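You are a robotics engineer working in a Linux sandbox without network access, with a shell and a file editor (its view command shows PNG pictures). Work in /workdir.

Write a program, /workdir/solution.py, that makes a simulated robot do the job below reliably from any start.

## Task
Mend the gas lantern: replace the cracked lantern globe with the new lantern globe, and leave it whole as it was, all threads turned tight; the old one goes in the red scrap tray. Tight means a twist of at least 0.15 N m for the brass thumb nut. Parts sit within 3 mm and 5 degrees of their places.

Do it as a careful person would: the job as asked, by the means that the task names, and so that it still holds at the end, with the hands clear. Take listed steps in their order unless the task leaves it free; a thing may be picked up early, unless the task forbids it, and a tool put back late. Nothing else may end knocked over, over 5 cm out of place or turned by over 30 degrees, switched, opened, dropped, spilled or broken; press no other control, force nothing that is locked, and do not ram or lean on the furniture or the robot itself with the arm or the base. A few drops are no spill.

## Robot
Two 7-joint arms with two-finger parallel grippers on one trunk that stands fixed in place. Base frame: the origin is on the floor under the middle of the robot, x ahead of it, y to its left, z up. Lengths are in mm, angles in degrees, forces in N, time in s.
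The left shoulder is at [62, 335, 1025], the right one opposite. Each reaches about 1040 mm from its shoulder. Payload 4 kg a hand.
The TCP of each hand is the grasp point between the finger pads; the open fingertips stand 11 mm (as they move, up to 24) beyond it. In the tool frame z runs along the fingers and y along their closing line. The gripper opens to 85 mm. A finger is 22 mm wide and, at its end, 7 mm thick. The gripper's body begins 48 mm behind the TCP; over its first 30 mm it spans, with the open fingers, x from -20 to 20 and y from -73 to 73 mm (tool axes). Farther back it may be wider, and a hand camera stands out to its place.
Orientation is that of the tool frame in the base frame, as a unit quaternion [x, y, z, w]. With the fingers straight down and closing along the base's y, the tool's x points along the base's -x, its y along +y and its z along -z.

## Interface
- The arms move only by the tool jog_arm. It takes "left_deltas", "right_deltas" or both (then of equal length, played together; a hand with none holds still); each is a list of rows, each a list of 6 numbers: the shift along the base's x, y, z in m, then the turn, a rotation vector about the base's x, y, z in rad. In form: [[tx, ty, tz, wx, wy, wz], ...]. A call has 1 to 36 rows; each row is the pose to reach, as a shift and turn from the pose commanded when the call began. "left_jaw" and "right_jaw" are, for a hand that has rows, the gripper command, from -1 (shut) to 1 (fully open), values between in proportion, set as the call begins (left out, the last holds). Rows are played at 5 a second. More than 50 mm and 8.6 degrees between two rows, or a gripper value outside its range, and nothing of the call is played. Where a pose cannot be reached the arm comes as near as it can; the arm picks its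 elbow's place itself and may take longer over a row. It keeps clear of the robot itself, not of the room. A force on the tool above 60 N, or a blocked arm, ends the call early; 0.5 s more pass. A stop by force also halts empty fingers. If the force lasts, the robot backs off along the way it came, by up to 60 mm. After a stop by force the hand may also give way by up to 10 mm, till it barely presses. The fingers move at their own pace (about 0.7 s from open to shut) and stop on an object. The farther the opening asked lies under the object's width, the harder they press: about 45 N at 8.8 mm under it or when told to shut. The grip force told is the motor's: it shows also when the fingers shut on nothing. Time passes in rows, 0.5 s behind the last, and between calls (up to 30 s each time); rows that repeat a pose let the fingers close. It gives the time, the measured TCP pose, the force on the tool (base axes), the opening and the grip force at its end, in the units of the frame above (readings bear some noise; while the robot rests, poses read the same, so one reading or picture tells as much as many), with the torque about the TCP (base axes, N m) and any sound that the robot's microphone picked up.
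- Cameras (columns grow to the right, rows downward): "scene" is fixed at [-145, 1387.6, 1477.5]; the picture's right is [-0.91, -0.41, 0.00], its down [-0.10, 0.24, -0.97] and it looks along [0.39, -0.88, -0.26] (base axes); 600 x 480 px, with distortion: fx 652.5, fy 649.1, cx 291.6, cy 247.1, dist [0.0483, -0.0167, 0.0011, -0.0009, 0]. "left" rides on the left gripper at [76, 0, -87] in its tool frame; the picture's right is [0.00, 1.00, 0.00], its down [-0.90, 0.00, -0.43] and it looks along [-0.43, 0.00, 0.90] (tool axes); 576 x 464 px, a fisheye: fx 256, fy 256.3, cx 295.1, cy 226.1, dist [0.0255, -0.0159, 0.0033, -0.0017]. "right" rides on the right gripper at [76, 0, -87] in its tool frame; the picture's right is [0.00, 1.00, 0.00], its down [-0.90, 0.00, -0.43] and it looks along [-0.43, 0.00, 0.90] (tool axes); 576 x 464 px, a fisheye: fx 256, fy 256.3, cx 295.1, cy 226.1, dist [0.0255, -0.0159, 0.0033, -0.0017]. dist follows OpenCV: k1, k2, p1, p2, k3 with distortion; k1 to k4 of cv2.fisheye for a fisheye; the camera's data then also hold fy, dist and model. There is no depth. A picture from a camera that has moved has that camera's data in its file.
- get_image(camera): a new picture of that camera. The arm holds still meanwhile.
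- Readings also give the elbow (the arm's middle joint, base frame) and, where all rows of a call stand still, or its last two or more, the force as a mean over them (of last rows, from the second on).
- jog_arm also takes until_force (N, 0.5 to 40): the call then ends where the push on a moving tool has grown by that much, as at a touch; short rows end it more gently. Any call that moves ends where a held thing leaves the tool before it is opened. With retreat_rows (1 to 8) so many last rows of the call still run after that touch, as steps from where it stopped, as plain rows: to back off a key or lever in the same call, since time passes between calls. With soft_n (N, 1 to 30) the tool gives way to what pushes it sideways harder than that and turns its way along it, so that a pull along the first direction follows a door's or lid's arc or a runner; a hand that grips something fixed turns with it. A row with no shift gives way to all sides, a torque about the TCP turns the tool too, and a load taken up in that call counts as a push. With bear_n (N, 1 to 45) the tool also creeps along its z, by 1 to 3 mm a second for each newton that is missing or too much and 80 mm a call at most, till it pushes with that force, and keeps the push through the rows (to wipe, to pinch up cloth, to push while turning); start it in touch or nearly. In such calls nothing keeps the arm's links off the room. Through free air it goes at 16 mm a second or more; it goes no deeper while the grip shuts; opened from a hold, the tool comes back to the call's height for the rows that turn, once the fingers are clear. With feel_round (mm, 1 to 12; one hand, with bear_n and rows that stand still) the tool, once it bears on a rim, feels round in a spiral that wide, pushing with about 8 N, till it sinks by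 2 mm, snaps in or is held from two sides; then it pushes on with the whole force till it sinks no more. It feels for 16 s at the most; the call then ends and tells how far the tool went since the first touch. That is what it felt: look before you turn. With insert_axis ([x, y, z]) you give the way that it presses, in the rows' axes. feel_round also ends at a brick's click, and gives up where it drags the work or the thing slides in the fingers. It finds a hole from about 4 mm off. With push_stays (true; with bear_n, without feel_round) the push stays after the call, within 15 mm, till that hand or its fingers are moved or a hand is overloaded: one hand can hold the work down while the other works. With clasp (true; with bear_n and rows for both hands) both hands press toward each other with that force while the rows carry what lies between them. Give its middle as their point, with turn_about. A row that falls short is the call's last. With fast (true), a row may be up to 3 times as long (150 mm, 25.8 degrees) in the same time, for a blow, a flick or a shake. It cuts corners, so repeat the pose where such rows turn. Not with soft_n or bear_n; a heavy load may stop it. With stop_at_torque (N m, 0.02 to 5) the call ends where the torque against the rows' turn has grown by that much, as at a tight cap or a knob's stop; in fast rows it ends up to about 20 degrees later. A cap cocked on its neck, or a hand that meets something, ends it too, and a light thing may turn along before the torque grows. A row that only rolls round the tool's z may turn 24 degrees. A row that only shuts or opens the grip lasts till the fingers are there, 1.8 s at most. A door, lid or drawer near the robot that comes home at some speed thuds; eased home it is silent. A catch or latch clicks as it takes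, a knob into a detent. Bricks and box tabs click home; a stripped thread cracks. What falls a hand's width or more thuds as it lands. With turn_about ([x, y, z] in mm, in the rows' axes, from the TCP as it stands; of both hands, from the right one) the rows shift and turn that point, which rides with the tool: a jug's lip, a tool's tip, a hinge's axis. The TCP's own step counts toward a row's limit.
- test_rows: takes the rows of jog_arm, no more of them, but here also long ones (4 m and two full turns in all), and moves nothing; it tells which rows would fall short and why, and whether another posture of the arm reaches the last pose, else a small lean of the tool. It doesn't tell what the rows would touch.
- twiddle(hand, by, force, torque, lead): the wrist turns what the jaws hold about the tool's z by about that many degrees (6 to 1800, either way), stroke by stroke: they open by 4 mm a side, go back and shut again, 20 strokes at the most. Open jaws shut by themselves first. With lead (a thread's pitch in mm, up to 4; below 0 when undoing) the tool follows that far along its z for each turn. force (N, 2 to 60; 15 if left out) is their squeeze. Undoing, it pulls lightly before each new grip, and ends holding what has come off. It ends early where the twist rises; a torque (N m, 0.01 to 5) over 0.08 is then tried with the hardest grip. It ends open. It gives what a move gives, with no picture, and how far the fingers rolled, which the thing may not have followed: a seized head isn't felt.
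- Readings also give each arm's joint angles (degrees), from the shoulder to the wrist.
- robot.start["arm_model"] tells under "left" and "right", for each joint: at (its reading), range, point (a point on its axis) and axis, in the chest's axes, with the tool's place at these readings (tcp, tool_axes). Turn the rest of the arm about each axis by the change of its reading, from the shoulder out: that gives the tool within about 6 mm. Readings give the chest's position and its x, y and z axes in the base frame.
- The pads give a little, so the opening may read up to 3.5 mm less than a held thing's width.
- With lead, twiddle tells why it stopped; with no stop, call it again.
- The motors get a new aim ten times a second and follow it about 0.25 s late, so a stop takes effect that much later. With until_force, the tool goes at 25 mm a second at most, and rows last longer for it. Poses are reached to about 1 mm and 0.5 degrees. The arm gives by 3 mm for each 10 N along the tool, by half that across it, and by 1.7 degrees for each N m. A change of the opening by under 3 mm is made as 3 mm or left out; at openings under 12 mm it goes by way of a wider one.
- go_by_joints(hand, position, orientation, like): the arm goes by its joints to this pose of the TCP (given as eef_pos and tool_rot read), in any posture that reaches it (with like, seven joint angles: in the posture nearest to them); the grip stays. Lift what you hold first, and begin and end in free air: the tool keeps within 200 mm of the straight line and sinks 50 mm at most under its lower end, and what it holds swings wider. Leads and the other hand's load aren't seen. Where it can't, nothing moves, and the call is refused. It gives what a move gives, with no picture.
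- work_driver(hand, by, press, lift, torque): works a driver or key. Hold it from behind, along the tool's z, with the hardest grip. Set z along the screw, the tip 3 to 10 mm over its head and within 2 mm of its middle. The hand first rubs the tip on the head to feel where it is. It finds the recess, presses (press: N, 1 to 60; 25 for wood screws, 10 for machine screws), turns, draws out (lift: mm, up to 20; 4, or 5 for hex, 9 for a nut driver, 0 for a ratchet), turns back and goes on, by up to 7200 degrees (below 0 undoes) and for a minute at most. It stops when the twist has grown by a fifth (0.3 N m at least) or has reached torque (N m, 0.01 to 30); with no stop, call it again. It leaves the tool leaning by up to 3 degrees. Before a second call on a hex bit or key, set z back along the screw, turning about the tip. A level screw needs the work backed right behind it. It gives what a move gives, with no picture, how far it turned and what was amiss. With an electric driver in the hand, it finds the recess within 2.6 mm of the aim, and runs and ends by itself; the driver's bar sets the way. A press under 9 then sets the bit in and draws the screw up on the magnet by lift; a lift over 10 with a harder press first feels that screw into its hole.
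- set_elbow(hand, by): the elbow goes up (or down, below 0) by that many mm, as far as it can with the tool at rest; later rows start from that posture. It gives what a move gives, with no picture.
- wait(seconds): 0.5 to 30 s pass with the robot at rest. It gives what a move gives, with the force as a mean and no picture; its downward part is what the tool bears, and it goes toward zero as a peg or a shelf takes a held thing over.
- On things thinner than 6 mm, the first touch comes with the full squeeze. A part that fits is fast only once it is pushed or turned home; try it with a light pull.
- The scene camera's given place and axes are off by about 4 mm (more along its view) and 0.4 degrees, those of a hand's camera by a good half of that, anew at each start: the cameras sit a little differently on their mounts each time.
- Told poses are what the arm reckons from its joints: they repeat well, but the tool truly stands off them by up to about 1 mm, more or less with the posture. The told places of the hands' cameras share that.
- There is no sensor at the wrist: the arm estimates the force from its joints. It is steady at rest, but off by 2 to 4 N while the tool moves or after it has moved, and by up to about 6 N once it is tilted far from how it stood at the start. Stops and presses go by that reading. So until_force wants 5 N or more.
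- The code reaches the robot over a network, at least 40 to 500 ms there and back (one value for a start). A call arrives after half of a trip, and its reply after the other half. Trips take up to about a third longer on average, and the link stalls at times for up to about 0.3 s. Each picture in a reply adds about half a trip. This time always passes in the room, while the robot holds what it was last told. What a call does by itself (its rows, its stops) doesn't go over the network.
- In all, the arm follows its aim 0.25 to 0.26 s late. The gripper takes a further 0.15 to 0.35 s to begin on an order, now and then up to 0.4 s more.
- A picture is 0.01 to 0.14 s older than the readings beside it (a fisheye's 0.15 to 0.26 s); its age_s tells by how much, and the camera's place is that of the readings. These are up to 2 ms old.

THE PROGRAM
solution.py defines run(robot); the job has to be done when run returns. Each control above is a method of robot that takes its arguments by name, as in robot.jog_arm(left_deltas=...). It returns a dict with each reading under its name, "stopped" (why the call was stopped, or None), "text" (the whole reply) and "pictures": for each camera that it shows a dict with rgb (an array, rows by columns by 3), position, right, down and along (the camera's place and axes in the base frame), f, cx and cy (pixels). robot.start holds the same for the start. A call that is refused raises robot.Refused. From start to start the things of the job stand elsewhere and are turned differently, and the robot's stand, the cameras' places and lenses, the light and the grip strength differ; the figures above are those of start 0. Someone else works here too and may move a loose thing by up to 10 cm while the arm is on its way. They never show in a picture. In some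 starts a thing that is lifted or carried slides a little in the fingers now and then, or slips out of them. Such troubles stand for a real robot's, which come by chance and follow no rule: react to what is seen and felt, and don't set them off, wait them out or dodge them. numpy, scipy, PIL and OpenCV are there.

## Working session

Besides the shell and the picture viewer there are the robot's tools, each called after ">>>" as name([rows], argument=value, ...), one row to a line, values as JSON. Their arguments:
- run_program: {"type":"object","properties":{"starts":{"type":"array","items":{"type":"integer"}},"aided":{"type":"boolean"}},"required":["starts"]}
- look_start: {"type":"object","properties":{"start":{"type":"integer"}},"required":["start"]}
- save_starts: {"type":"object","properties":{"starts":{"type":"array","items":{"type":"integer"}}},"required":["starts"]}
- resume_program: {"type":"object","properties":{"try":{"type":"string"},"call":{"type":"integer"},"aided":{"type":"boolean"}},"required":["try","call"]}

Start 0 reads:
time_s: 0.0
left_eef_pos: [343.9, 154.1, 1206.8]
left_tool_rot: [0.0, 1.0, 0.0, -0.001]
left_wrist_force: [0.1, 0.0, 0.0]
left_moment: [-0.01, 0.01, 0.0]
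left_width: 85.2
left_finger_force: 0.0
left_joint angles: [26.6, 4.0, -5.5, 72.8, 0.4, 103.2, 147.9]
left_elbow: [88.1, 322.0, 1445.1]
right_eef_pos: [347.3, -144.9, 1206.7]
right_tool_rot: [-0.001, 1.0, 0.001, 0.0]
right_wrist_force: [0.0, 0.0, 0.0]
right_moment: [-0.01, -0.01, -0.01]
right_width: 85.2
right_finger_force: 0.0
right_joint angles: [30.7, 4.9, -2.1, 71.8, 0.1, 103.3, 147.3]
right_elbow: [94.2, -316.0, 1443.9]
chest position: [-0.1, 0.1, 1024.9]
chest axes: [[1.0, 0.0, 0.0], [0.0, 1.0, 0.0], [0.0, 0.0, 1.0]]
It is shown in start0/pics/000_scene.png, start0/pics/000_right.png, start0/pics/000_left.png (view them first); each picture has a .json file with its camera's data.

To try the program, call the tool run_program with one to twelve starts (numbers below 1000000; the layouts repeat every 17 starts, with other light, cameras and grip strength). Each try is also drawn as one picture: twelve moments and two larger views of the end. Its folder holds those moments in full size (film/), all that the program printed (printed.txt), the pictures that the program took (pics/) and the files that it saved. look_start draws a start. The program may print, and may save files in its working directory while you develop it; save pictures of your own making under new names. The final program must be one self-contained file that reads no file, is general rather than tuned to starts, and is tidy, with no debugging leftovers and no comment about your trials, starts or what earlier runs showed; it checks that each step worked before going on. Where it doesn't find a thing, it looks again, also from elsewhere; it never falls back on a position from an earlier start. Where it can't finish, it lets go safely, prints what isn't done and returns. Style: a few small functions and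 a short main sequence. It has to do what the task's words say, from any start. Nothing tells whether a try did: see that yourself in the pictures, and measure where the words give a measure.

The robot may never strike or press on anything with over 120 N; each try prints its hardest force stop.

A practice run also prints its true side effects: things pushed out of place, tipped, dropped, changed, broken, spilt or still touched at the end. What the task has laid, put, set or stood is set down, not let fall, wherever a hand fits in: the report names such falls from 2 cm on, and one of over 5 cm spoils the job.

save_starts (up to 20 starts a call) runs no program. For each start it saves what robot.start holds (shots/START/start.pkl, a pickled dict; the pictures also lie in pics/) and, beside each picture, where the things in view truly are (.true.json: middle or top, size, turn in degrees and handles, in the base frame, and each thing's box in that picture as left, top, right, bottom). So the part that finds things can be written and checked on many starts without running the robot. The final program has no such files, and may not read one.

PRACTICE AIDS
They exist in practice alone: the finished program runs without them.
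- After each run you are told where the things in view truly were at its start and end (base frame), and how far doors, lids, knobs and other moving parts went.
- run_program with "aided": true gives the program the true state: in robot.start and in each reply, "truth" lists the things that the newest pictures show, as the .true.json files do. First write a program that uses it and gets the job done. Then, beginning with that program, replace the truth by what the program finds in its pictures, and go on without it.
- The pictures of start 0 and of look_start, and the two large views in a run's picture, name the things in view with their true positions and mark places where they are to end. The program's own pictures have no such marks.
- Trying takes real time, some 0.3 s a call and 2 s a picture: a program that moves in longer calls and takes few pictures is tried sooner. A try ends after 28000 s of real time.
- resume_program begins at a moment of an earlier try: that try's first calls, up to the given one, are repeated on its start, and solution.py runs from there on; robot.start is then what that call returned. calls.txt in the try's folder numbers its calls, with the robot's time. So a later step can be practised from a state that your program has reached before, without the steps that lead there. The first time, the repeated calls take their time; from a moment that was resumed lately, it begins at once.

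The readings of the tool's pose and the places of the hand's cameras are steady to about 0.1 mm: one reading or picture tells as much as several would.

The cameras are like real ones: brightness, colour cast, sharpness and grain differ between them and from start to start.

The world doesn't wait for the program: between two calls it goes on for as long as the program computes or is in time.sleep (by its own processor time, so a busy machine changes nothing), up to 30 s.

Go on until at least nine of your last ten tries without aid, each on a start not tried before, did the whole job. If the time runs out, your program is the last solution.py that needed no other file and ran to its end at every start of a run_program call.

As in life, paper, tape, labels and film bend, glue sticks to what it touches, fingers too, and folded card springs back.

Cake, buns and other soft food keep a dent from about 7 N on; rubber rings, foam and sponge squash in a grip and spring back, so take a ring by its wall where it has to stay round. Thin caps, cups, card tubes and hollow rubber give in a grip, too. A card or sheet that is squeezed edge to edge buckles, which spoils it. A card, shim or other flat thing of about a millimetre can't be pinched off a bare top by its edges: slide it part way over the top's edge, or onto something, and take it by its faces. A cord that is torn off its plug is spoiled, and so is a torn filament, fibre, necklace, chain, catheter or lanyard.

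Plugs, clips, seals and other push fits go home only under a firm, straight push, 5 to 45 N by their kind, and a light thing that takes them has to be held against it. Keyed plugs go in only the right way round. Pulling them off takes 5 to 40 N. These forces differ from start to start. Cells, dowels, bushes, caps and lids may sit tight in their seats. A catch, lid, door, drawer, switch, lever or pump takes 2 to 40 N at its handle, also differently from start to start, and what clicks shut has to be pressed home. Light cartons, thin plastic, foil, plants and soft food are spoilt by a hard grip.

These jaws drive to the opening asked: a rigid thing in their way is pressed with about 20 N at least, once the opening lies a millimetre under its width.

```bash
cd /workdir; ls -laR . | head -50; cat start0/pics/*.json; nproc; python3 -c "import cv2, scipy, numpy; print(cv2.__version__, scipy.__version__, numpy.__version__)"
```

```text
.:
total 16
drwxr-xr-x  4 agent agent 4096 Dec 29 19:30 .
drwxr-xr-x 22 root  root  4096 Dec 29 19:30 ..
drwxr-xr-x  2 agent agent 4096 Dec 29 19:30 pics
drwxr-xr-x  3 agent agent 4096 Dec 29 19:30 start0

./pics:
total 8
drwxr-xr-x 2 agent agent 4096 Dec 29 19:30 .
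drwxr-xr-x 4 agent agent 4096 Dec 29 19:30 ..

./start0:
total 12
drwxr-xr-x 3 agent agent 4096 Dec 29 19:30 .
drwxr-xr-x 4 agent agent 4096 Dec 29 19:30 ..
drwxr-xr-x 2 agent agent 4096 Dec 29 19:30 pics

./start0/pics:
total 1172
drwxr-xr-x 2 agent agent   4096 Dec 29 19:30 .
drwxr-xr-x 3 agent agent   4096 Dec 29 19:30 ..
-rw-r--r-- 1 agent agent    269 Jan  1  1970 000_left.json
-rw-r--r-- 1 agent agent 351943 Jan  1  1970 000_left.png
-rw-r--r-- 1 agent agent    271 Jan  1  1970 000_right.json
-rw-r--r-- 1 agent agent 396434 Jan  1  1970 000_right.png
-rw-r--r-- 1 agent agent    276 Jan  1  1970 000_scene.json
-rw-r--r-- 1 agent agent 426133 Jan  1  1970 000_scene.png
{"position": [268.3, 153.7, 1293.2], "right": [-0.0012, 1.0, 0.0006], "down": [0.9031, 0.0008, 0.4294], "along": [0.4294, 0.0011, -0.9031], "f": 256.0, "cx": 295.1, "cy": 226.1, "fy": 256.3, "dist": [0.0255, -0.0159, 0.0033, -0.0017], "model": "fisheye", "age_s": 0.25}{"position": [271.3, -145.5, 1294.7], "right": [-0.0014, 1.0, 0.0014], "down": [0.9028, 0.0006, 0.4301], "along": [0.4301, 0.0019, -0.9028], "f": 256.0, "cx": 295.1, "cy": 226.1, "fy": 256.3, "dist": [0.0255, -0.0159, 0.0033, -0.0017], "model": "fisheye", "age_s": 0.212}{"position": [-145.0, 1387.6, 1477.5], "right": [-0.9139, -0.406, 0.0], "down": [-0.1048, 0.2358, -0.9661], "along": [0.3923, -0.8829, -0.258], "f": 652.5, "cx": 291.6, "cy": 247.1, "fy": 649.1, "dist": [0.0483, -0.0167, 0.0011, -0.0009, 0], "model": "radial", "age_s": 0.033}2
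4.12.0 1.16.1 2.3.5
```

View /workdir/start0/pics/000_scene.png

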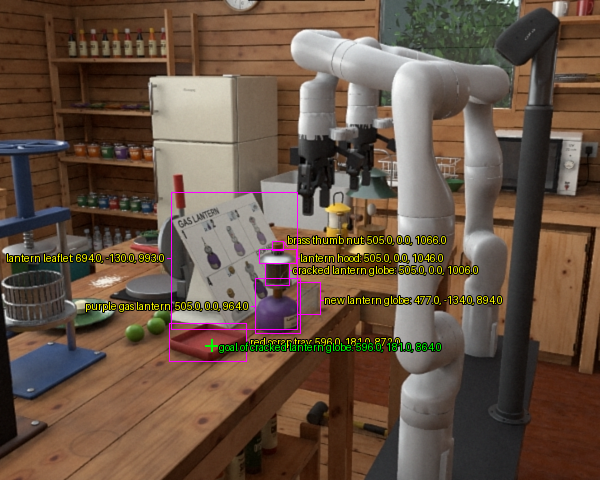

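View /workdir/start0/pics/000_right.png

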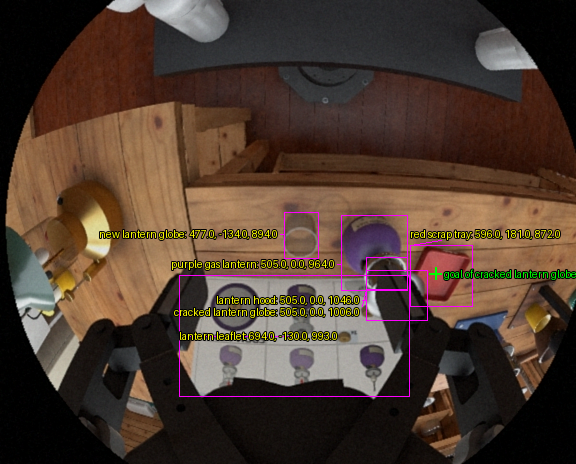

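View /workdir/start0/pics/000_left.png

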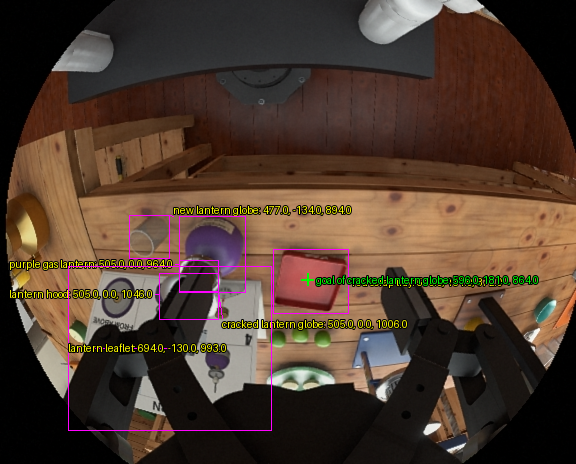

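>>> save_starts(starts=[0,1,2,3,4,5,6,7,8,9,10,11,12,13,14,15,16])

```text
shots/0: start.pkl, pics/000_scene.true.json, pics/000_right.true.json, pics/000_left.true.json
shots/1: start.pkl, pics/000_scene.true.json, pics/000_right.true.json, pics/000_left.true.json
shots/2: start.pkl, pics/000_scene.true.json, pics/000_right.true.json, pics/000_left.true.json
shots/3: start.pkl, pics/000_scene.true.json, pics/000_right.true.json, pics/000_left.true.json
shots/4: start.pkl, pics/000_scene.true.json, pics/000_right.true.json, pics/000_left.true.json
shots/5: start.pkl, pics/000_scene.true.json, pics/000_right.true.json, pics/000_left.true.json
shots/6: start.pkl, pics/000_scene.true.json, pics/000_right.true.json, pics/000_left.true.json
shots/7: start.pkl, pics/000_scene.true.json, pics/000_right.true.json, pics/000_left.true.json
shots/8: start.pkl, pics/000_scene.true.json, pics/000_right.true.json, pics/000_left.true.json
shots/9: start.pkl, pics/000_scene.true.json, pics/000_right.true.json, pics/000_left.true.json
shots/10: start.pkl, pics/000_scene.true.json, pics/000_right.true.json, pics/000_left.true.json
shots/11: start.pkl, pics/000_scene.true.json, pics/000_right.true.json, pics/000_left.true.json
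shots/12: start.pkl, pics/000_scene.true.json, pics/000_right.true.json, pics/000_left.true.json
shots/13: start.pkl, pics/000_scene.true.json, pics/000_right.true.json, pics/000_left.true.json
shots/14: start.pkl, pics/000_scene.true.json, pics/000_right.true.json, pics/000_left.true.json
shots/15: start.pkl, pics/000_scene.true.json, pics/000_right.true.json, pics/000_left.true.json
shots/16: start.pkl, pics/000_scene.true.json, pics/000_right.true.json, pics/000_left.true.json
```

```bash
cd /workdir; ls -R shots/0; cat shots/0/pics/000_scene.true.json; echo; python3 -c "
import pickle
s=pickle.load(open('shots/0/start.pkl','rb'))
for k,v in s.items():
    if k=='pictures':
        for c,p in v.items(): print(c,{a:(b if a!='rgb' else b.shape) for a,b in p.items()})
    else: print(k,repr(v))
"
```

```text
shots/0:
pics
start.pkl

shots/0/pics:
000_left.json
000_left.png
000_left.true.json
000_right.json
000_right.png
000_right.true.json
000_scene.json
000_scene.png
000_scene.true.json
{"time_s": 0.0, "things": [{"name": "new lantern globe", "centre": [477.0, -134.0, 894.0], "size": [58.0, 58.0, 68.0], "yaw": -145.0, "tilt": 0, "foot_top_z": [860.0, 928.0], "box": [297, 282, 320, 314]}, {"name": "lantern hood", "centre": [505.0, 0.0, 1046.0], "size": [86.0, 86.0, 24.0], "yaw": -90.0, "tilt": 0, "foot_top_z": [1034.0, 1058.0], "box": [259, 249, 296, 263]}, {"name": "brass thumb nut", "centre": [505.0, 0.0, 1066.0], "size": [28.0, 28.0, 16.0], "yaw": -90.0, "tilt": 0, "foot_top_z": [1058.0, 1074.0], "box": [272, 241, 283, 250]}, {"name": "cracked lantern globe", "centre": [505.0, 0.0, 1006.0], "size": [58.0, 58.0, 68.0], "yaw": -90.0, "tilt": 0, "foot_top_z": [972.0, 1040.0], "box": [265, 263, 289, 285]}, {"name": "red scrap tray", "top": [596.0, 181.0, 864.0], "size":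 [116.0, 116.0], "yaw": -101.0}, {"name": "purple gas lantern", "centre": [505.0, 0.0, 964.0], "size": [108.0, 108.0, 209.0], "yaw": -90.0, "tilt": 0, "foot_top_z": [860.0, 1069.0], "box": [255, 278, 300, 333]}, {"name": "red scrap tray", "centre": [596.0, 181.0, 872.0], "size": [130.0, 130.0, 25.0], "yaw": -101.0, "tilt": 0, "foot_top_z": [860.0, 885.0], "box": [169, 323, 246, 361]}, {"name": "lantern leaflet", "centre": [694.0, -130.0, 993.0], "size": [420.0, 193.0, 265.0], "yaw": -90.0, "tilt": 0, "foot_top_z": [860.0, 1125.0], "box": [171, 192, 297, 329]}]}
stopped None
text 'time_s: 0.0\nleft_eef_pos: [343.9, 154.1, 1206.8]\nleft_tool_rot: [0.0, 1.0, 0.0, -0.001]\nleft_wrist_force: [0.1, 0.0, 0.0]\nleft_moment: [-0.01, 0.01, 0.0]\nleft_width: 85.2\nleft_finger_force: 0.0\nleft_joint angles: [26.6, 4.0, -5.5, 72.8, 0.4, 103.2, 147.9]\nleft_elbow: [88.1, 322.0, 1445.1]\nright_eef_pos: [347.3, -144.9, 1206.7]\nright_tool_rot: [-0.001, 1.0, 0.001, 0.0]\nright_wrist_force: [0.0, 0.0, 0.0]\nright_moment: [-0.01, -0.01, -0.01]\nright_width: 85.2\nright_finger_force: 0.0\nright_joint angles: [30.7, 4.9, -2.1, 71.8, 0.1, 103.3, 147.3]\nright_elbow: [94.2, -316.0, 1443.9]\nchest position: [-0.1, 0.1, 1024.9]\nchest axes: [[1.0, 0.0, 0.0], [0.0, 1.0, 0.0], [0.0, 0.0, 1.0]]'
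time_s 0.0
left_eef_pos [343.9, 154.1, 1206.8]
left_tool_rot [0.0, 1.0, 0.0, -0.001]
left_wrist_force [0.1, 0.0, 0.0]
left_moment [-0.01, 0.01, 0.0]
left_width 85.2
left_finger_force 0.0
left_joint angles [26.6, 4.0, -5.5, 72.8, 0.4, 103.2, 147.9]
left_elbow [88.1, 322.0, 1445.1]
right_eef_pos [347.3, -144.9, 1206.7]
right_tool_rot [-0.001, 1.0, 0.001, 0.0]
right_wrist_force [0.0, 0.0, 0.0]
right_moment [-0.01, -0.01, -0.01]
right_width 85.2
right_finger_force 0.0
right_joint angles [30.7, 4.9, -2.1, 71.8, 0.1, 103.3, 147.3]
right_elbow [94.2, -316.0, 1443.9]
chest position [-0.1, 0.1, 1024.9]
chest axes [[1.0, 0.0, 0.0], [0.0, 1.0, 0.0], [0.0, 0.0, 1.0]]
scene {'position': array([-145. , 1387.6, 1477.5]), 'right': array([-0.9139, -0.406 ,  0.    ]), 'down': array([-0.1048,  0.2358, -0.9661]), 'along': array([ 0.3923, -0.8829, -0.258 ]), 'f': 652.5, 'cx': 291.6, 'cy': 247.1, 'fy': 649.1, 'dist': array([ 0.0483, -0.0167,  0.0011, -0.0009,  0.    ]), 'model': 'radial', 'age_s': 0.033, 'rgb': (480, 600, 3)}
right {'position': array([ 271.3, -145.5, 1294.7]), 'right': array([-0.0014,  1.    ,  0.0014]), 'down': array([9.028e-01, 6.000e-04, 4.301e-01]), 'along': array([ 0.4301,  0.0019, -0.9028]), 'f': 256.0, 'cx': 295.1, 'cy': 226.1, 'fy': 256.3, 'dist': array([ 0.0255, -0.0159,  0.0033, -0.0017]), 'model': 'fisheye', 'age_s': 0.212, 'rgb': (464, 576, 3)}
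left {'position': array([ 268.3,  153.7, 1293.2]), 'right': array([-1.2e-03,  1.0e+00,  6.0e-04]), 'down': array([9.031e-01, 8.000e-04, 4.294e-01]), 'along': array([ 0.4294,  0.0011, -0.9031]), 'f': 256.0, 'cx': 295.1, 'cy': 226.1, 'fy': 256.3, 'dist': array([ 0.0255, -0.0159,  0.0033, -0.0017]), 'model': 'fisheye', 'age_s': 0.25, 'rgb': (464, 576, 3)}
arm_model {'left': {'at': [26.6, 4.02, -5.53, 72.83, 0.37, 103.23, 147.92], 'range': [[-175.0, 175.0], [-126.0, 126.0], [-175.0, 175.0], [2.0, 145.0], [-175.0, 175.0], [-117.0, 117.0], [-175.0, 175.0]], 'point': [[60.0, 330.0, -128.4], [62.4, 334.8, 0.0], [78.4, 333.9, 209.9], [88.2, 321.9, 419.8], [256.9, 208.9, 467.3], [344.3, 154.0, 491.4], [344.0, 153.9, 324.0]], 'axis': [[0.0, 0.0, -1.0], [0.4478, 0.8941, 0.0], [0.0626, -0.0314, 0.9975], [0.5316, 0.8469, -0.0068], [0.8255, -0.5164, 0.2279], [0.5304, 0.8478, -0.0004], [-0.0011, 0.0002, -1.0]], 'slides': [False, False, False, False, False, False, False], 'tcp': [343.8, 154.0, 181.9], 'tool_axes': [[-1.0, -0.0008, 0.0011], [-0.0008, 1.0, 0.0002], [-0.0011, 0.0002, -1.0]]}, 'right': {'at': [30.71, 4.94, -2.06, 71.78, 0.11, 103.28, 147.33], 'range': [[-175.0, 175.0], [-126.0, 126.0], [-175.0, 175.0], [2.0, 145.0], [-175.0, 175.0], [-117.0, 117.0], [-175.0, 175.0]], 'point': [[60.0, -330.0, -128.4], [62.7, -334.6, 0.0], [81.6, -330.9, 209.6], [93.7, -316.2, 419.2], [260.9, -201.2, 467.1], [347.6, -145.4, 491.5], [347.4, -145.1, 324.0]], 'axis': [[0.0, 0.0, 1.0], [-0.5107, 0.8598, 0.0], [-0.074, -0.044, -0.9963], [-0.5411, 0.841, 0.0031], [-0.8189, -0.526, -0.2297], [-0.5407, 0.8412, 0.0012], [0.0006, -0.001, 1.0]], 'slides': [False, False, False, False, False, False, False], 'tcp': [347.3, -144.9, 182.0], 'tool_axes': [[-1.0, -0.0011, 0.0006], [-0.0011, 1.0, 0.001], [-0.0006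, 0.001, -1.0]]}}
```

```bash
cd /workdir; python3 -c "
import json,pickle
for s in range(17):
    T={}
    for c in ['scene','left','right']:
        for t in json.load(open(f'shots/{s}/pics/000_{c}.true.json'))['things']:
            if 'centre' in t: T[t['name']]=t
    st=pickle.load(open(f'shots/{s}/start.pkl','rb'))
    print('== ',s, st['left_eef_pos'],st['right_eef_pos'],st['chest position'],st['pictures']['scene']['position'])
    for n,t in sorted(T.items()): print('   ',n,t['centre'],t['size'],t['yaw'],t['foot_top_z'])
"
python3 -c "
from PIL import Image
for c in ['scene','left','right']:
  for k in range(3):
    ims=[Image.open(f'shots/{s}/pics/000_{c}.png') for s in range(k*6,min(17,k*6+6))]
    w,h=ims[0].size
    M=Image.new('RGB',(w*3,h*2))
    for i,im in enumerate(ims): M.paste(im,((i%3)*w,(i//3)*h))
    M.save(f'pics/m_{c}_{k}.png')
"
```

```text
==  0 [343.9, 154.1, 1206.8] [347.3, -144.9, 1206.7] [-0.1, 0.1, 1024.9] [-145.  1387.6 1477.5]
    brass thumb nut [505.0, 0.0, 1066.0] [28.0, 28.0, 16.0] -90.0 [1058.0, 1074.0]
    cracked lantern globe [505.0, 0.0, 1006.0] [58.0, 58.0, 68.0] -90.0 [972.0, 1040.0]
    lantern hood [505.0, 0.0, 1046.0] [86.0, 86.0, 24.0] -90.0 [1034.0, 1058.0]
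    lantern leaflet [694.0, -130.0, 993.0] [420.0, 193.0, 265.0] -90.0 [860.0, 1125.0]
    new lantern globe [477.0, -134.0, 894.0] [58.0, 58.0, 68.0] -145.0 [860.0, 928.0]
    purple gas lantern [505.0, 0.0, 964.0] [108.0, 108.0, 209.0] -90.0 [860.0, 1069.0]
    red scrap tray [596.0, 181.0, 872.0] [130.0, 130.0, 25.0] -101.0 [860.0, 885.0]
==  1 [322.1, 194.8, 1207.7] [365.6, -85.6, 1207.4] [-0.1, 0.1, 1024.9] [   21.5 -1006.9  1418.9]
    brass thumb nut [505.0, 50.0, 1066.0] [28.0, 28.0, 16.0] -90.0 [1058.0, 1074.0]
    cracked lantern globe [505.0, 50.0, 1006.0] [58.0, 58.0, 68.0] -90.0 [972.0, 1040.0]
    lantern hood [505.0, 50.0, 1046.0] [86.0, 86.0, 24.0] -90.0 [1034.0, 1058.0]
    lantern leaflet [694.0, -80.0, 993.0] [420.0, 193.0, 265.0] -90.0 [860.0, 1125.0]
    new lantern globe [532.0, -86.0, 894.0] [58.0, 58.0, 68.0] 141.0 [860.0, 928.0]
    purple gas lantern [505.0, 50.0, 964.0] [108.0, 108.0, 209.0] -90.0 [860.0, 1069.0]
    red scrap tray [532.0, 266.0, 872.0] [130.0, 130.0, 25.0] -55.0 [860.0, 885.0]
==  2 [351.1, 135.5, 1236.3] [361.2, -106.1, 1207.3] [0.0, -0.1, 1024.8] [  117.6 -1088.8  1418.1]
    brass thumb nut [555.0, 0.0, 1066.0] [28.0, 28.0, 16.0] -90.0 [1058.0, 1074.0]
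    cracked lantern globe [555.0, 0.0, 1006.0] [58.0, 58.0, 68.0] -90.0 [972.0, 1040.0]
    lantern hood [555.0, 0.0, 1046.0] [86.0, 86.0, 24.0] -90.0 [1034.0, 1058.0]
    new lantern globe [557.0, -166.0, 894.0] [58.0, 58.0, 68.0] -47.0 [860.0, 928.0]
    purple gas lantern [555.0, 0.0, 964.0] [108.0, 108.0, 209.0] -90.0 [860.0, 1069.0]
    red scrap tray [557.0, 232.0, 872.0] [130.0, 130.0, 25.0] -77.0 [860.0, 885.0]
==  3 [349.9, 138.4, 1206.9] [357.8, -116.1, 1207.2] [0.0, 0.1, 1024.8] [ 211.5 -598.6 1637.2]
    brass thumb nut [505.0, 0.0, 1066.0] [28.0, 28.0, 16.0] -90.0 [1058.0, 1074.0]
    cracked lantern globe [505.0, 0.0, 1006.0] [58.0, 58.0, 68.0] -90.0 [972.0, 1040.0]
    lantern hood [505.0, 0.0, 1046.0] [86.0, 86.0, 24.0] -90.0 [1034.0, 1058.0]
    lantern leaflet [694.0, -130.0, 993.0] [420.0, 193.0, 265.0] -90.0 [860.0, 1125.0]
    new lantern globe [474.0, -146.0, 894.0] [58.0, 58.0, 68.0] 155.0 [860.0, 928.0]
    purple gas lantern [505.0, 0.0, 964.0] [108.0, 108.0, 209.0] -90.0 [860.0, 1069.0]
    red scrap tray [566.0, 223.0, 872.0] [130.0, 130.0, 25.0] -107.0 [860.0, 885.0]
==  4 [349.1, 140.3, 1241.7] [333.3, -174.7, 1232.4] [0.0, 0.0, 1024.8] [ -60.8 -667.5 1287.1]
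    brass thumb nut [505.0, -50.0, 1066.0] [28.0, 28.0, 16.0] -90.0 [1058.0, 1074.0]
    cracked lantern globe [505.0, -50.0, 1006.0] [58.0, 58.0, 68.0] -90.0 [972.0, 1040.0]
    lantern hood [505.0, -50.0, 1046.0] [86.0, 86.0, 24.0] -90.0 [1034.0, 1058.0]
    new lantern globe [501.0, -187.0, 894.0] [58.0, 58.0, 68.0] -16.0 [860.0, 928.0]
    purple gas lantern [505.0, -50.0, 964.0] [108.0, 108.0, 209.0] -90.0 [860.0, 1069.0]
==  5 [352.6, 131.6, 1208.2] [315.9, -203.5, 1207.0] [-0.0, -0.1, 1024.7] [   -9.2 -1123.4  2136.6]
    brass thumb nut [555.0, -50.0, 1066.0] [28.0, 28.0, 16.0] -90.0 [1058.0, 1074.0]
    cracked lantern globe [555.0, -50.0, 1006.0] [58.0, 58.0, 68.0] -90.0 [972.0, 1040.0]
    lantern hood [555.0, -50.0, 1046.0] [86.0, 86.0, 24.0] -90.0 [1034.0, 1058.0]
    new lantern globe [554.0, -237.0, 894.0] [58.0, 58.0, 68.0] -109.0 [860.0, 928.0]
    purple gas lantern [555.0, -50.0, 964.0] [108.0, 108.0, 209.0] -90.0 [860.0, 1069.0]
    red scrap tray [640.0, 184.0, 872.0] [130.0, 130.0, 25.0] -84.0 [860.0, 885.0]
==  6 [354.8, 125.3, 1227.6] [375.2, -266.9, 1208.1] [-0.2, 0.2, 1024.9] [ 280.4 -626.1 1702.7]
    brass thumb nut [555.0, -100.0, 1066.0] [28.0, 28.0, 16.0] -90.0 [1058.0, 1074.0]
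    cracked lantern globe [555.0, -100.0, 1006.0] [58.0, 58.0, 68.0] -90.0 [972.0, 1040.0]
    lantern hood [555.0, -100.0, 1046.0] [86.0, 86.0, 24.0] -90.0 [1034.0, 1058.0]
    lantern leaflet [733.0, -234.0, 993.0] [420.0, 193.0, 265.0] -88.0 [860.0, 1125.0]
    new lantern globe [560.0, -248.0, 894.0] [58.0, 58.0, 68.0] -122.0 [860.0, 928.0]
    purple gas lantern [555.0, -100.0, 964.0] [108.0, 108.0, 209.0] -90.0 [860.0, 1069.0]
    red scrap tray [617.0, 120.0, 872.0] [130.0, 130.0, 25.0] -127.0 [860.0, 885.0]
==  7 [354.6, 126.0, 1243.7] [326.1, -187.2, 1207.9] [-0.1, 0.0, 1024.7] [  71.3 -818.4 1934.3]
    brass thumb nut [605.0, -100.0, 1066.0] [28.0, 28.0, 16.0] -90.0 [1058.0, 1074.0]
    cracked lantern globe [605.0, -100.0, 1006.0] [58.0, 58.0, 68.0] -90.0 [972.0, 1040.0]
    lantern hood [605.0, -100.0, 1046.0] [86.0, 86.0, 24.0] -90.0 [1034.0, 1058.0]
    new lantern globe [579.0, -235.0, 894.0] [58.0, 58.0, 68.0] 31.0 [860.0, 928.0]
    purple gas lantern [605.0, -100.0, 964.0] [108.0, 108.0, 209.0] -90.0 [860.0, 1069.0]
==  8 [355.3, 123.3, 1207.1] [309.1, -215.6, 1237.4] [-0.0, 0.1, 1024.8] [  21.  -849.9 1875.2]
    brass thumb nut [605.0, -100.0, 1066.0] [28.0, 28.0, 16.0] -90.0 [1058.0, 1074.0]
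    cracked lantern globe [605.0, -100.0, 1006.0] [58.0, 58.0, 68.0] -90.0 [972.0, 1040.0]
    lantern hood [605.0, -100.0, 1046.0] [86.0, 86.0, 24.0] -90.0 [1034.0, 1058.0]
    new lantern globe [618.0, -254.0, 894.0] [58.0, 58.0, 68.0] -83.0 [860.0, 928.0]
==  9 [367.9, 77.0, 1207.4] [329.4, -181.3, 1207.2] [0.1, -0.0, 1024.9] [  37.5 -673.5 1533.7]
    brass thumb nut [555.0, -100.0, 1066.0] [28.0, 28.0, 16.0] -90.0 [1058.0, 1074.0]
    cracked lantern globe [555.0, -100.0, 1006.0] [58.0, 58.0, 68.0] -90.0 [972.0, 1040.0]
    lantern hood [555.0, -100.0, 1046.0] [86.0, 86.0, 24.0] -90.0 [1034.0, 1058.0]
    new lantern globe [545.0, -242.0, 894.0] [58.0, 58.0, 68.0] -13.0 [860.0, 928.0]
    purple gas lantern [555.0, -100.0, 964.0] [108.0, 108.0, 209.0] -90.0 [860.0, 1069.0]
    red scrap tray [554.0, 128.0, 872.0] [130.0, 130.0, 25.0] -109.0 [860.0, 885.0]
==  10 [344.0, 152.2, 1206.9] [348.9, -141.6, 1207.2] [0.1, -0.0, 1024.9] [ 114.8 -569.8 1652.4]
    brass thumb nut [555.0, -50.0, 1066.0] [28.0, 28.0, 16.0] -90.0 [1058.0, 1074.0]
    cracked lantern globe [555.0, -50.0, 1006.0] [58.0, 58.0, 68.0] -90.0 [972.0, 1040.0]
    lantern hood [555.0, -50.0, 1046.0] [86.0, 86.0, 24.0] -90.0 [1034.0, 1058.0]
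    new lantern globe [556.0, -172.0, 894.0] [58.0, 58.0, 68.0] 67.0 [860.0, 928.0]
    purple gas lantern [555.0, -50.0, 964.0] [108.0, 108.0, 209.0] -90.0 [860.0, 1069.0]
    red scrap tray [553.0, 190.0, 872.0] [130.0, 130.0, 25.0] -78.0 [860.0, 885.0]
==  11 [364.3, 95.5, 1207.2] [347.4, -144.5, 1207.4] [0.0, -0.2, 1024.8] [-287.1 -948.3 2163.3]
    brass thumb nut [505.0, -50.0, 1066.0] [28.0, 28.0, 16.0] -90.0 [1058.0, 1074.0]
    cracked lantern globe [505.0, -50.0, 1006.0] [58.0, 58.0, 68.0] -90.0 [972.0, 1040.0]
    lantern hood [505.0, -50.0, 1046.0] [86.0, 86.0, 24.0] -90.0 [1034.0, 1058.0]
    lantern leaflet [690.0, -187.0, 993.0] [420.0, 193.0, 265.0] -92.0 [860.0, 1125.0]
    new lantern globe [527.0, -262.0, 894.0] [58.0, 58.0, 68.0] -146.0 [860.0, 928.0]
    purple gas lantern [505.0, -50.0, 964.0] [108.0, 108.0, 209.0] -90.0 [860.0, 1069.0]
    red scrap tray [600.0, 179.0, 872.0] [130.0, 130.0, 25.0] -99.0 [860.0, 885.0]
==  12 [360.7, 107.6, 1207.3] [329.2, -181.8, 1206.9] [-0.2, 0.1, 1024.9] [ -117.8 -1046.8  1353.7]
    brass thumb nut [505.0, -50.0, 1066.0] [28.0, 28.0, 16.0] -90.0 [1058.0, 1074.0]
    cracked lantern globe [505.0, -50.0, 1006.0] [58.0, 58.0, 68.0] -90.0 [972.0, 1040.0]
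    lantern hood [505.0, -50.0, 1046.0] [86.0, 86.0, 24.0] -90.0 [1034.0, 1058.0]
    lantern leaflet [694.0, -180.0, 993.0] [420.0, 193.0, 265.0] -90.0 [860.0, 1125.0]
    new lantern globe [508.0, -160.0, 894.0] [58.0, 58.0, 68.0] -101.0 [860.0, 928.0]
    purple gas lantern [505.0, -50.0, 964.0] [108.0, 108.0, 209.0] -90.0 [860.0, 1069.0]
    red scrap tray [593.0, 121.0, 872.0] [130.0, 130.0, 25.0] -85.0 [860.0, 885.0]
==  13 [359.6, 110.7, 1206.9] [333.6, -172.2, 1207.0] [-0.0, -0.1, 1024.8] [ 210.7 -532.6 1727.4]
    brass thumb nut [505.0, -50.0, 1066.0] [28.0, 28.0, 16.0] -90.0 [1058.0, 1074.0]
    cracked lantern globe [505.0, -50.0, 1006.0] [58.0, 58.0, 68.0] -90.0 [972.0, 1040.0]
    lantern hood [505.0, -50.0, 1046.0] [86.0, 86.0, 24.0] -90.0 [1034.0, 1058.0]
    lantern leaflet [694.0, -180.0, 993.0] [420.0, 193.0, 265.0] -90.0 [860.0, 1125.0]
    new lantern globe [497.0, -207.0, 894.0] [58.0, 58.0, 68.0] -3.0 [860.0, 928.0]
    purple gas lantern [505.0, -50.0, 964.0] [108.0, 108.0, 209.0] -90.0 [860.0, 1069.0]
    red scrap tray [600.0, 125.0, 872.0] [130.0, 130.0, 25.0] -91.0 [860.0, 885.0]
==  14 [346.7, 146.3, 1207.4] [357.6, -117.1, 1233.2] [0.0, 0.0, 1024.6] [ 185.8 -567.2 1639.3]
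    brass thumb nut [505.0, 0.0, 1066.0] [28.0, 28.0, 16.0] -90.0 [1058.0, 1074.0]
    cracked lantern globe [505.0, 0.0, 1006.0] [58.0, 58.0, 68.0] -90.0 [972.0, 1040.0]
    lantern hood [505.0, 0.0, 1046.0] [86.0, 86.0, 24.0] -90.0 [1034.0, 1058.0]
    lantern leaflet [692.0, -134.0, 993.0] [420.0, 193.0, 265.0] -90.0 [860.0, 1125.0]
    new lantern globe [526.0, -131.0, 894.0] [58.0, 58.0, 68.0] -166.0 [860.0, 928.0]
    purple gas lantern [505.0, 0.0, 964.0] [108.0, 108.0, 209.0] -90.0 [860.0, 1069.0]
    red scrap tray [603.0, 183.0, 872.0] [130.0, 130.0, 25.0] -82.0 [860.0, 885.0]
==  15 [348.4, 142.6, 1230.8] [338.9, -163.3, 1238.3] [0.1, -0.1, 1024.9] [  88.4 -620.8 1519.5]
    brass thumb nut [555.0, 0.0, 1066.0] [28.0, 28.0, 16.0] -90.0 [1058.0, 1074.0]
    cracked lantern globe [555.0, 0.0, 1006.0] [58.0, 58.0, 68.0] -90.0 [972.0, 1040.0]
    lantern hood [555.0, 0.0, 1046.0] [86.0, 86.0, 24.0] -90.0 [1034.0, 1058.0]
    new lantern globe [543.0, -119.0, 894.0] [58.0, 58.0, 68.0] -150.0 [860.0, 928.0]
    purple gas lantern [555.0, 0.0, 964.0] [108.0, 108.0, 209.0] -90.0 [860.0, 1069.0]
    red scrap tray [534.0, 160.0, 872.0] [130.0, 130.0, 25.0] -93.0 [860.0, 885.0]
==  16 [364.6, 91.6, 1207.2] [344.6, -151.0, 1207.2] [0.2, -0.0, 1024.7] [ -456.5 -1337.4  1337.2]
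    brass thumb nut [505.0, -50.0, 1066.0] [28.0, 28.0, 16.0] -90.0 [1058.0, 1074.0]
    cracked lantern globe [505.0, -50.0, 1006.0] [58.0, 58.0, 68.0] -90.0 [972.0, 1040.0]
    lantern hood [505.0, -50.0, 1046.0] [86.0, 86.0, 24.0] -90.0 [1034.0, 1058.0]
    lantern leaflet [694.0, -180.0, 993.0] [420.0, 193.0, 265.0] -90.0 [860.0, 1125.0]
    new lantern globe [476.0, -181.0, 894.0] [58.0, 58.0, 68.0] 26.0 [860.0, 928.0]
    purple gas lantern [505.0, -50.0, 964.0] [108.0, 108.0, 209.0] -90.0 [860.0, 1069.0]
    red scrap tray [558.0, 159.0, 872.0] [130.0, 130.0, 25.0] -112.0 [860.0, 885.0]
```

View /workdir/pics/m_scene_0.png

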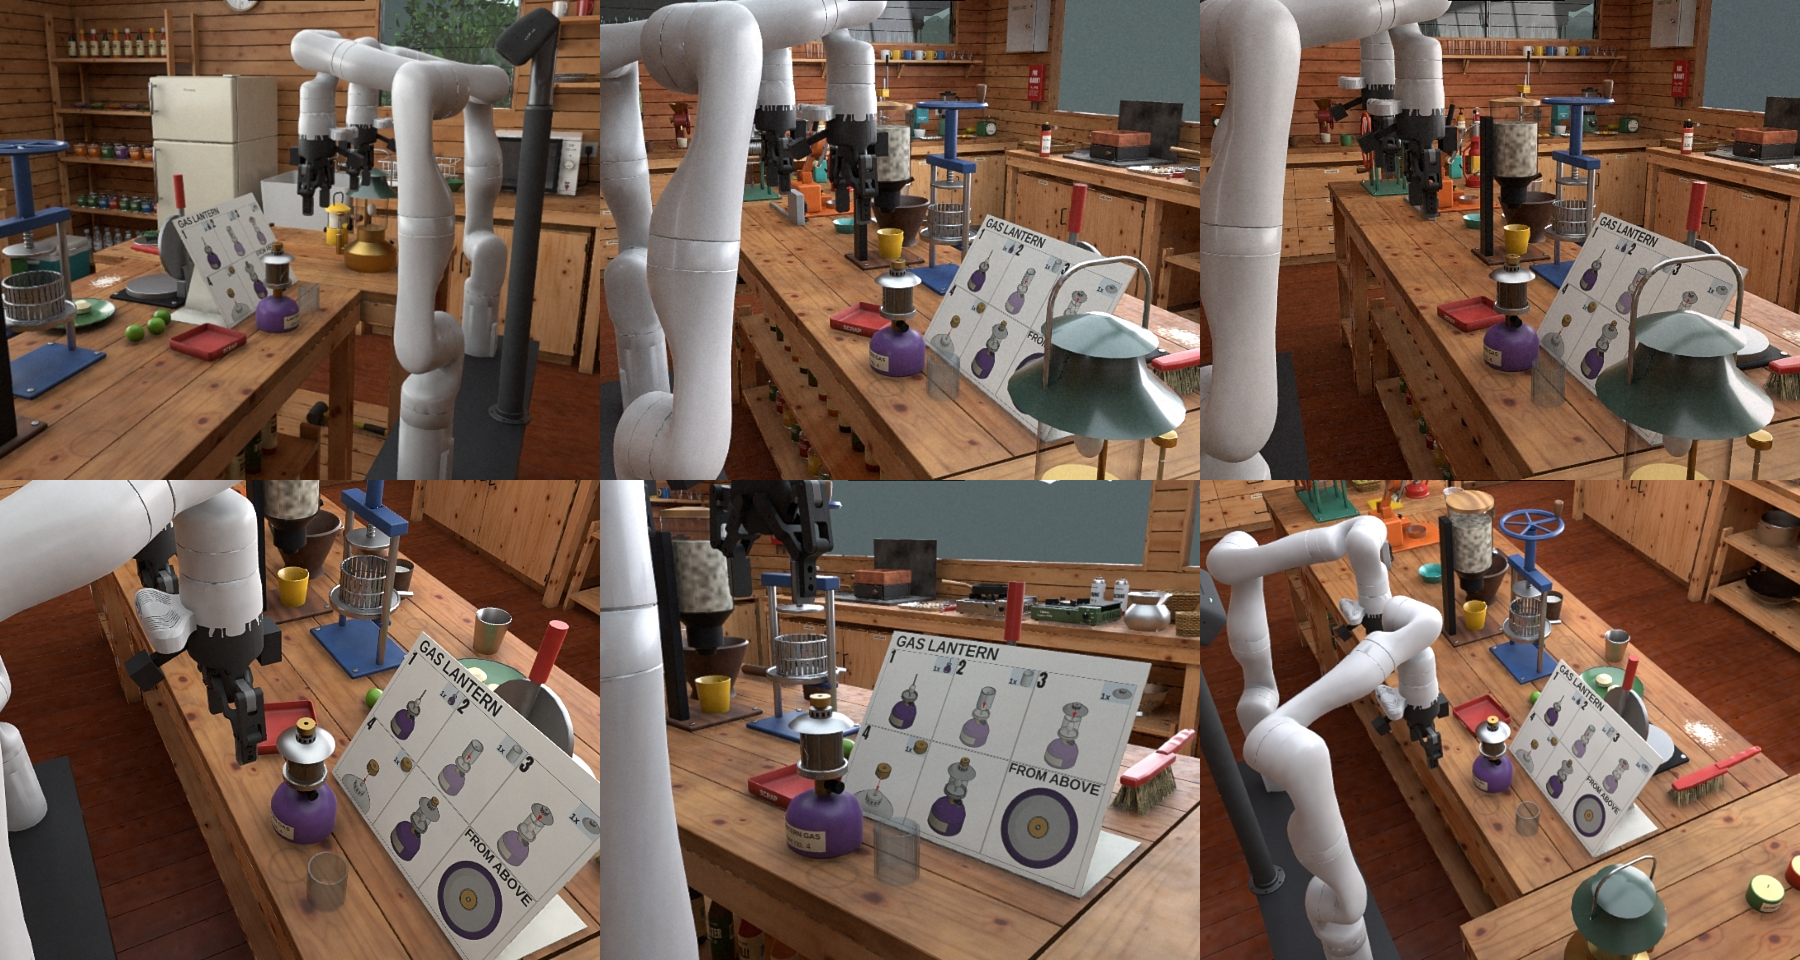

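View /workdir/pics/m_right_0.png

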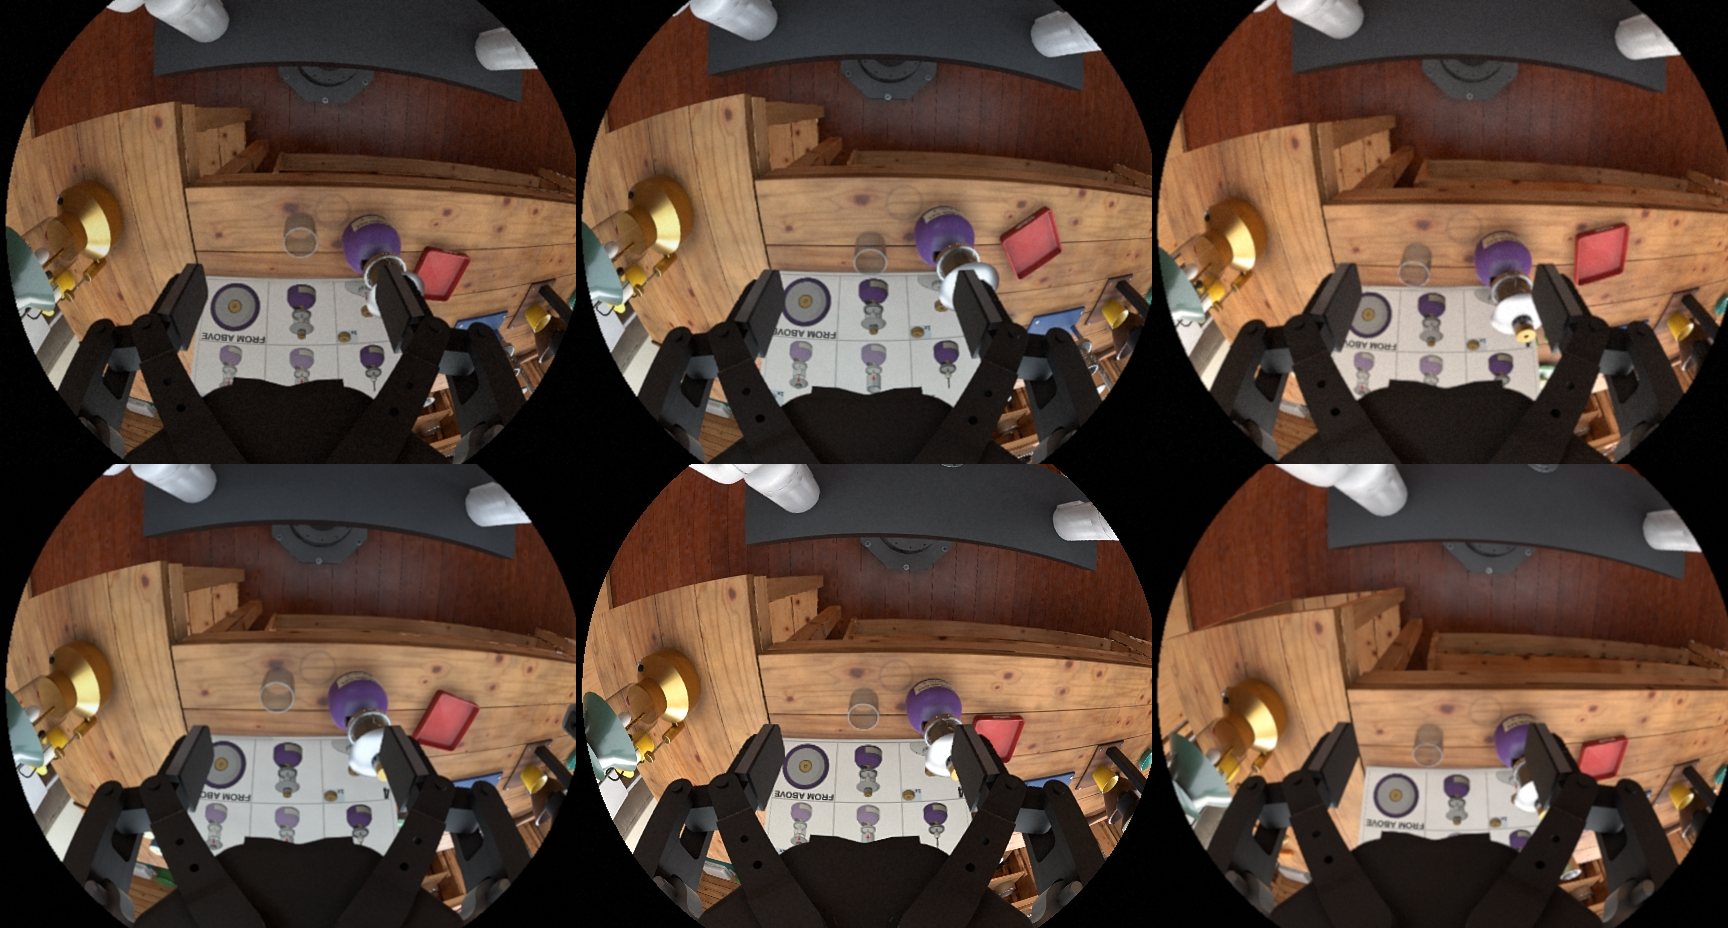

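```bash
cd /workdir; python3 -c "
from PIL import Image
a=Image.open('shots/4/pics/000_scene.png').crop((150,130,570,430)).resize((1680,1200),Image.LANCZOS); a.save('pics/z1.png')
"
```

```text
(no output)
```

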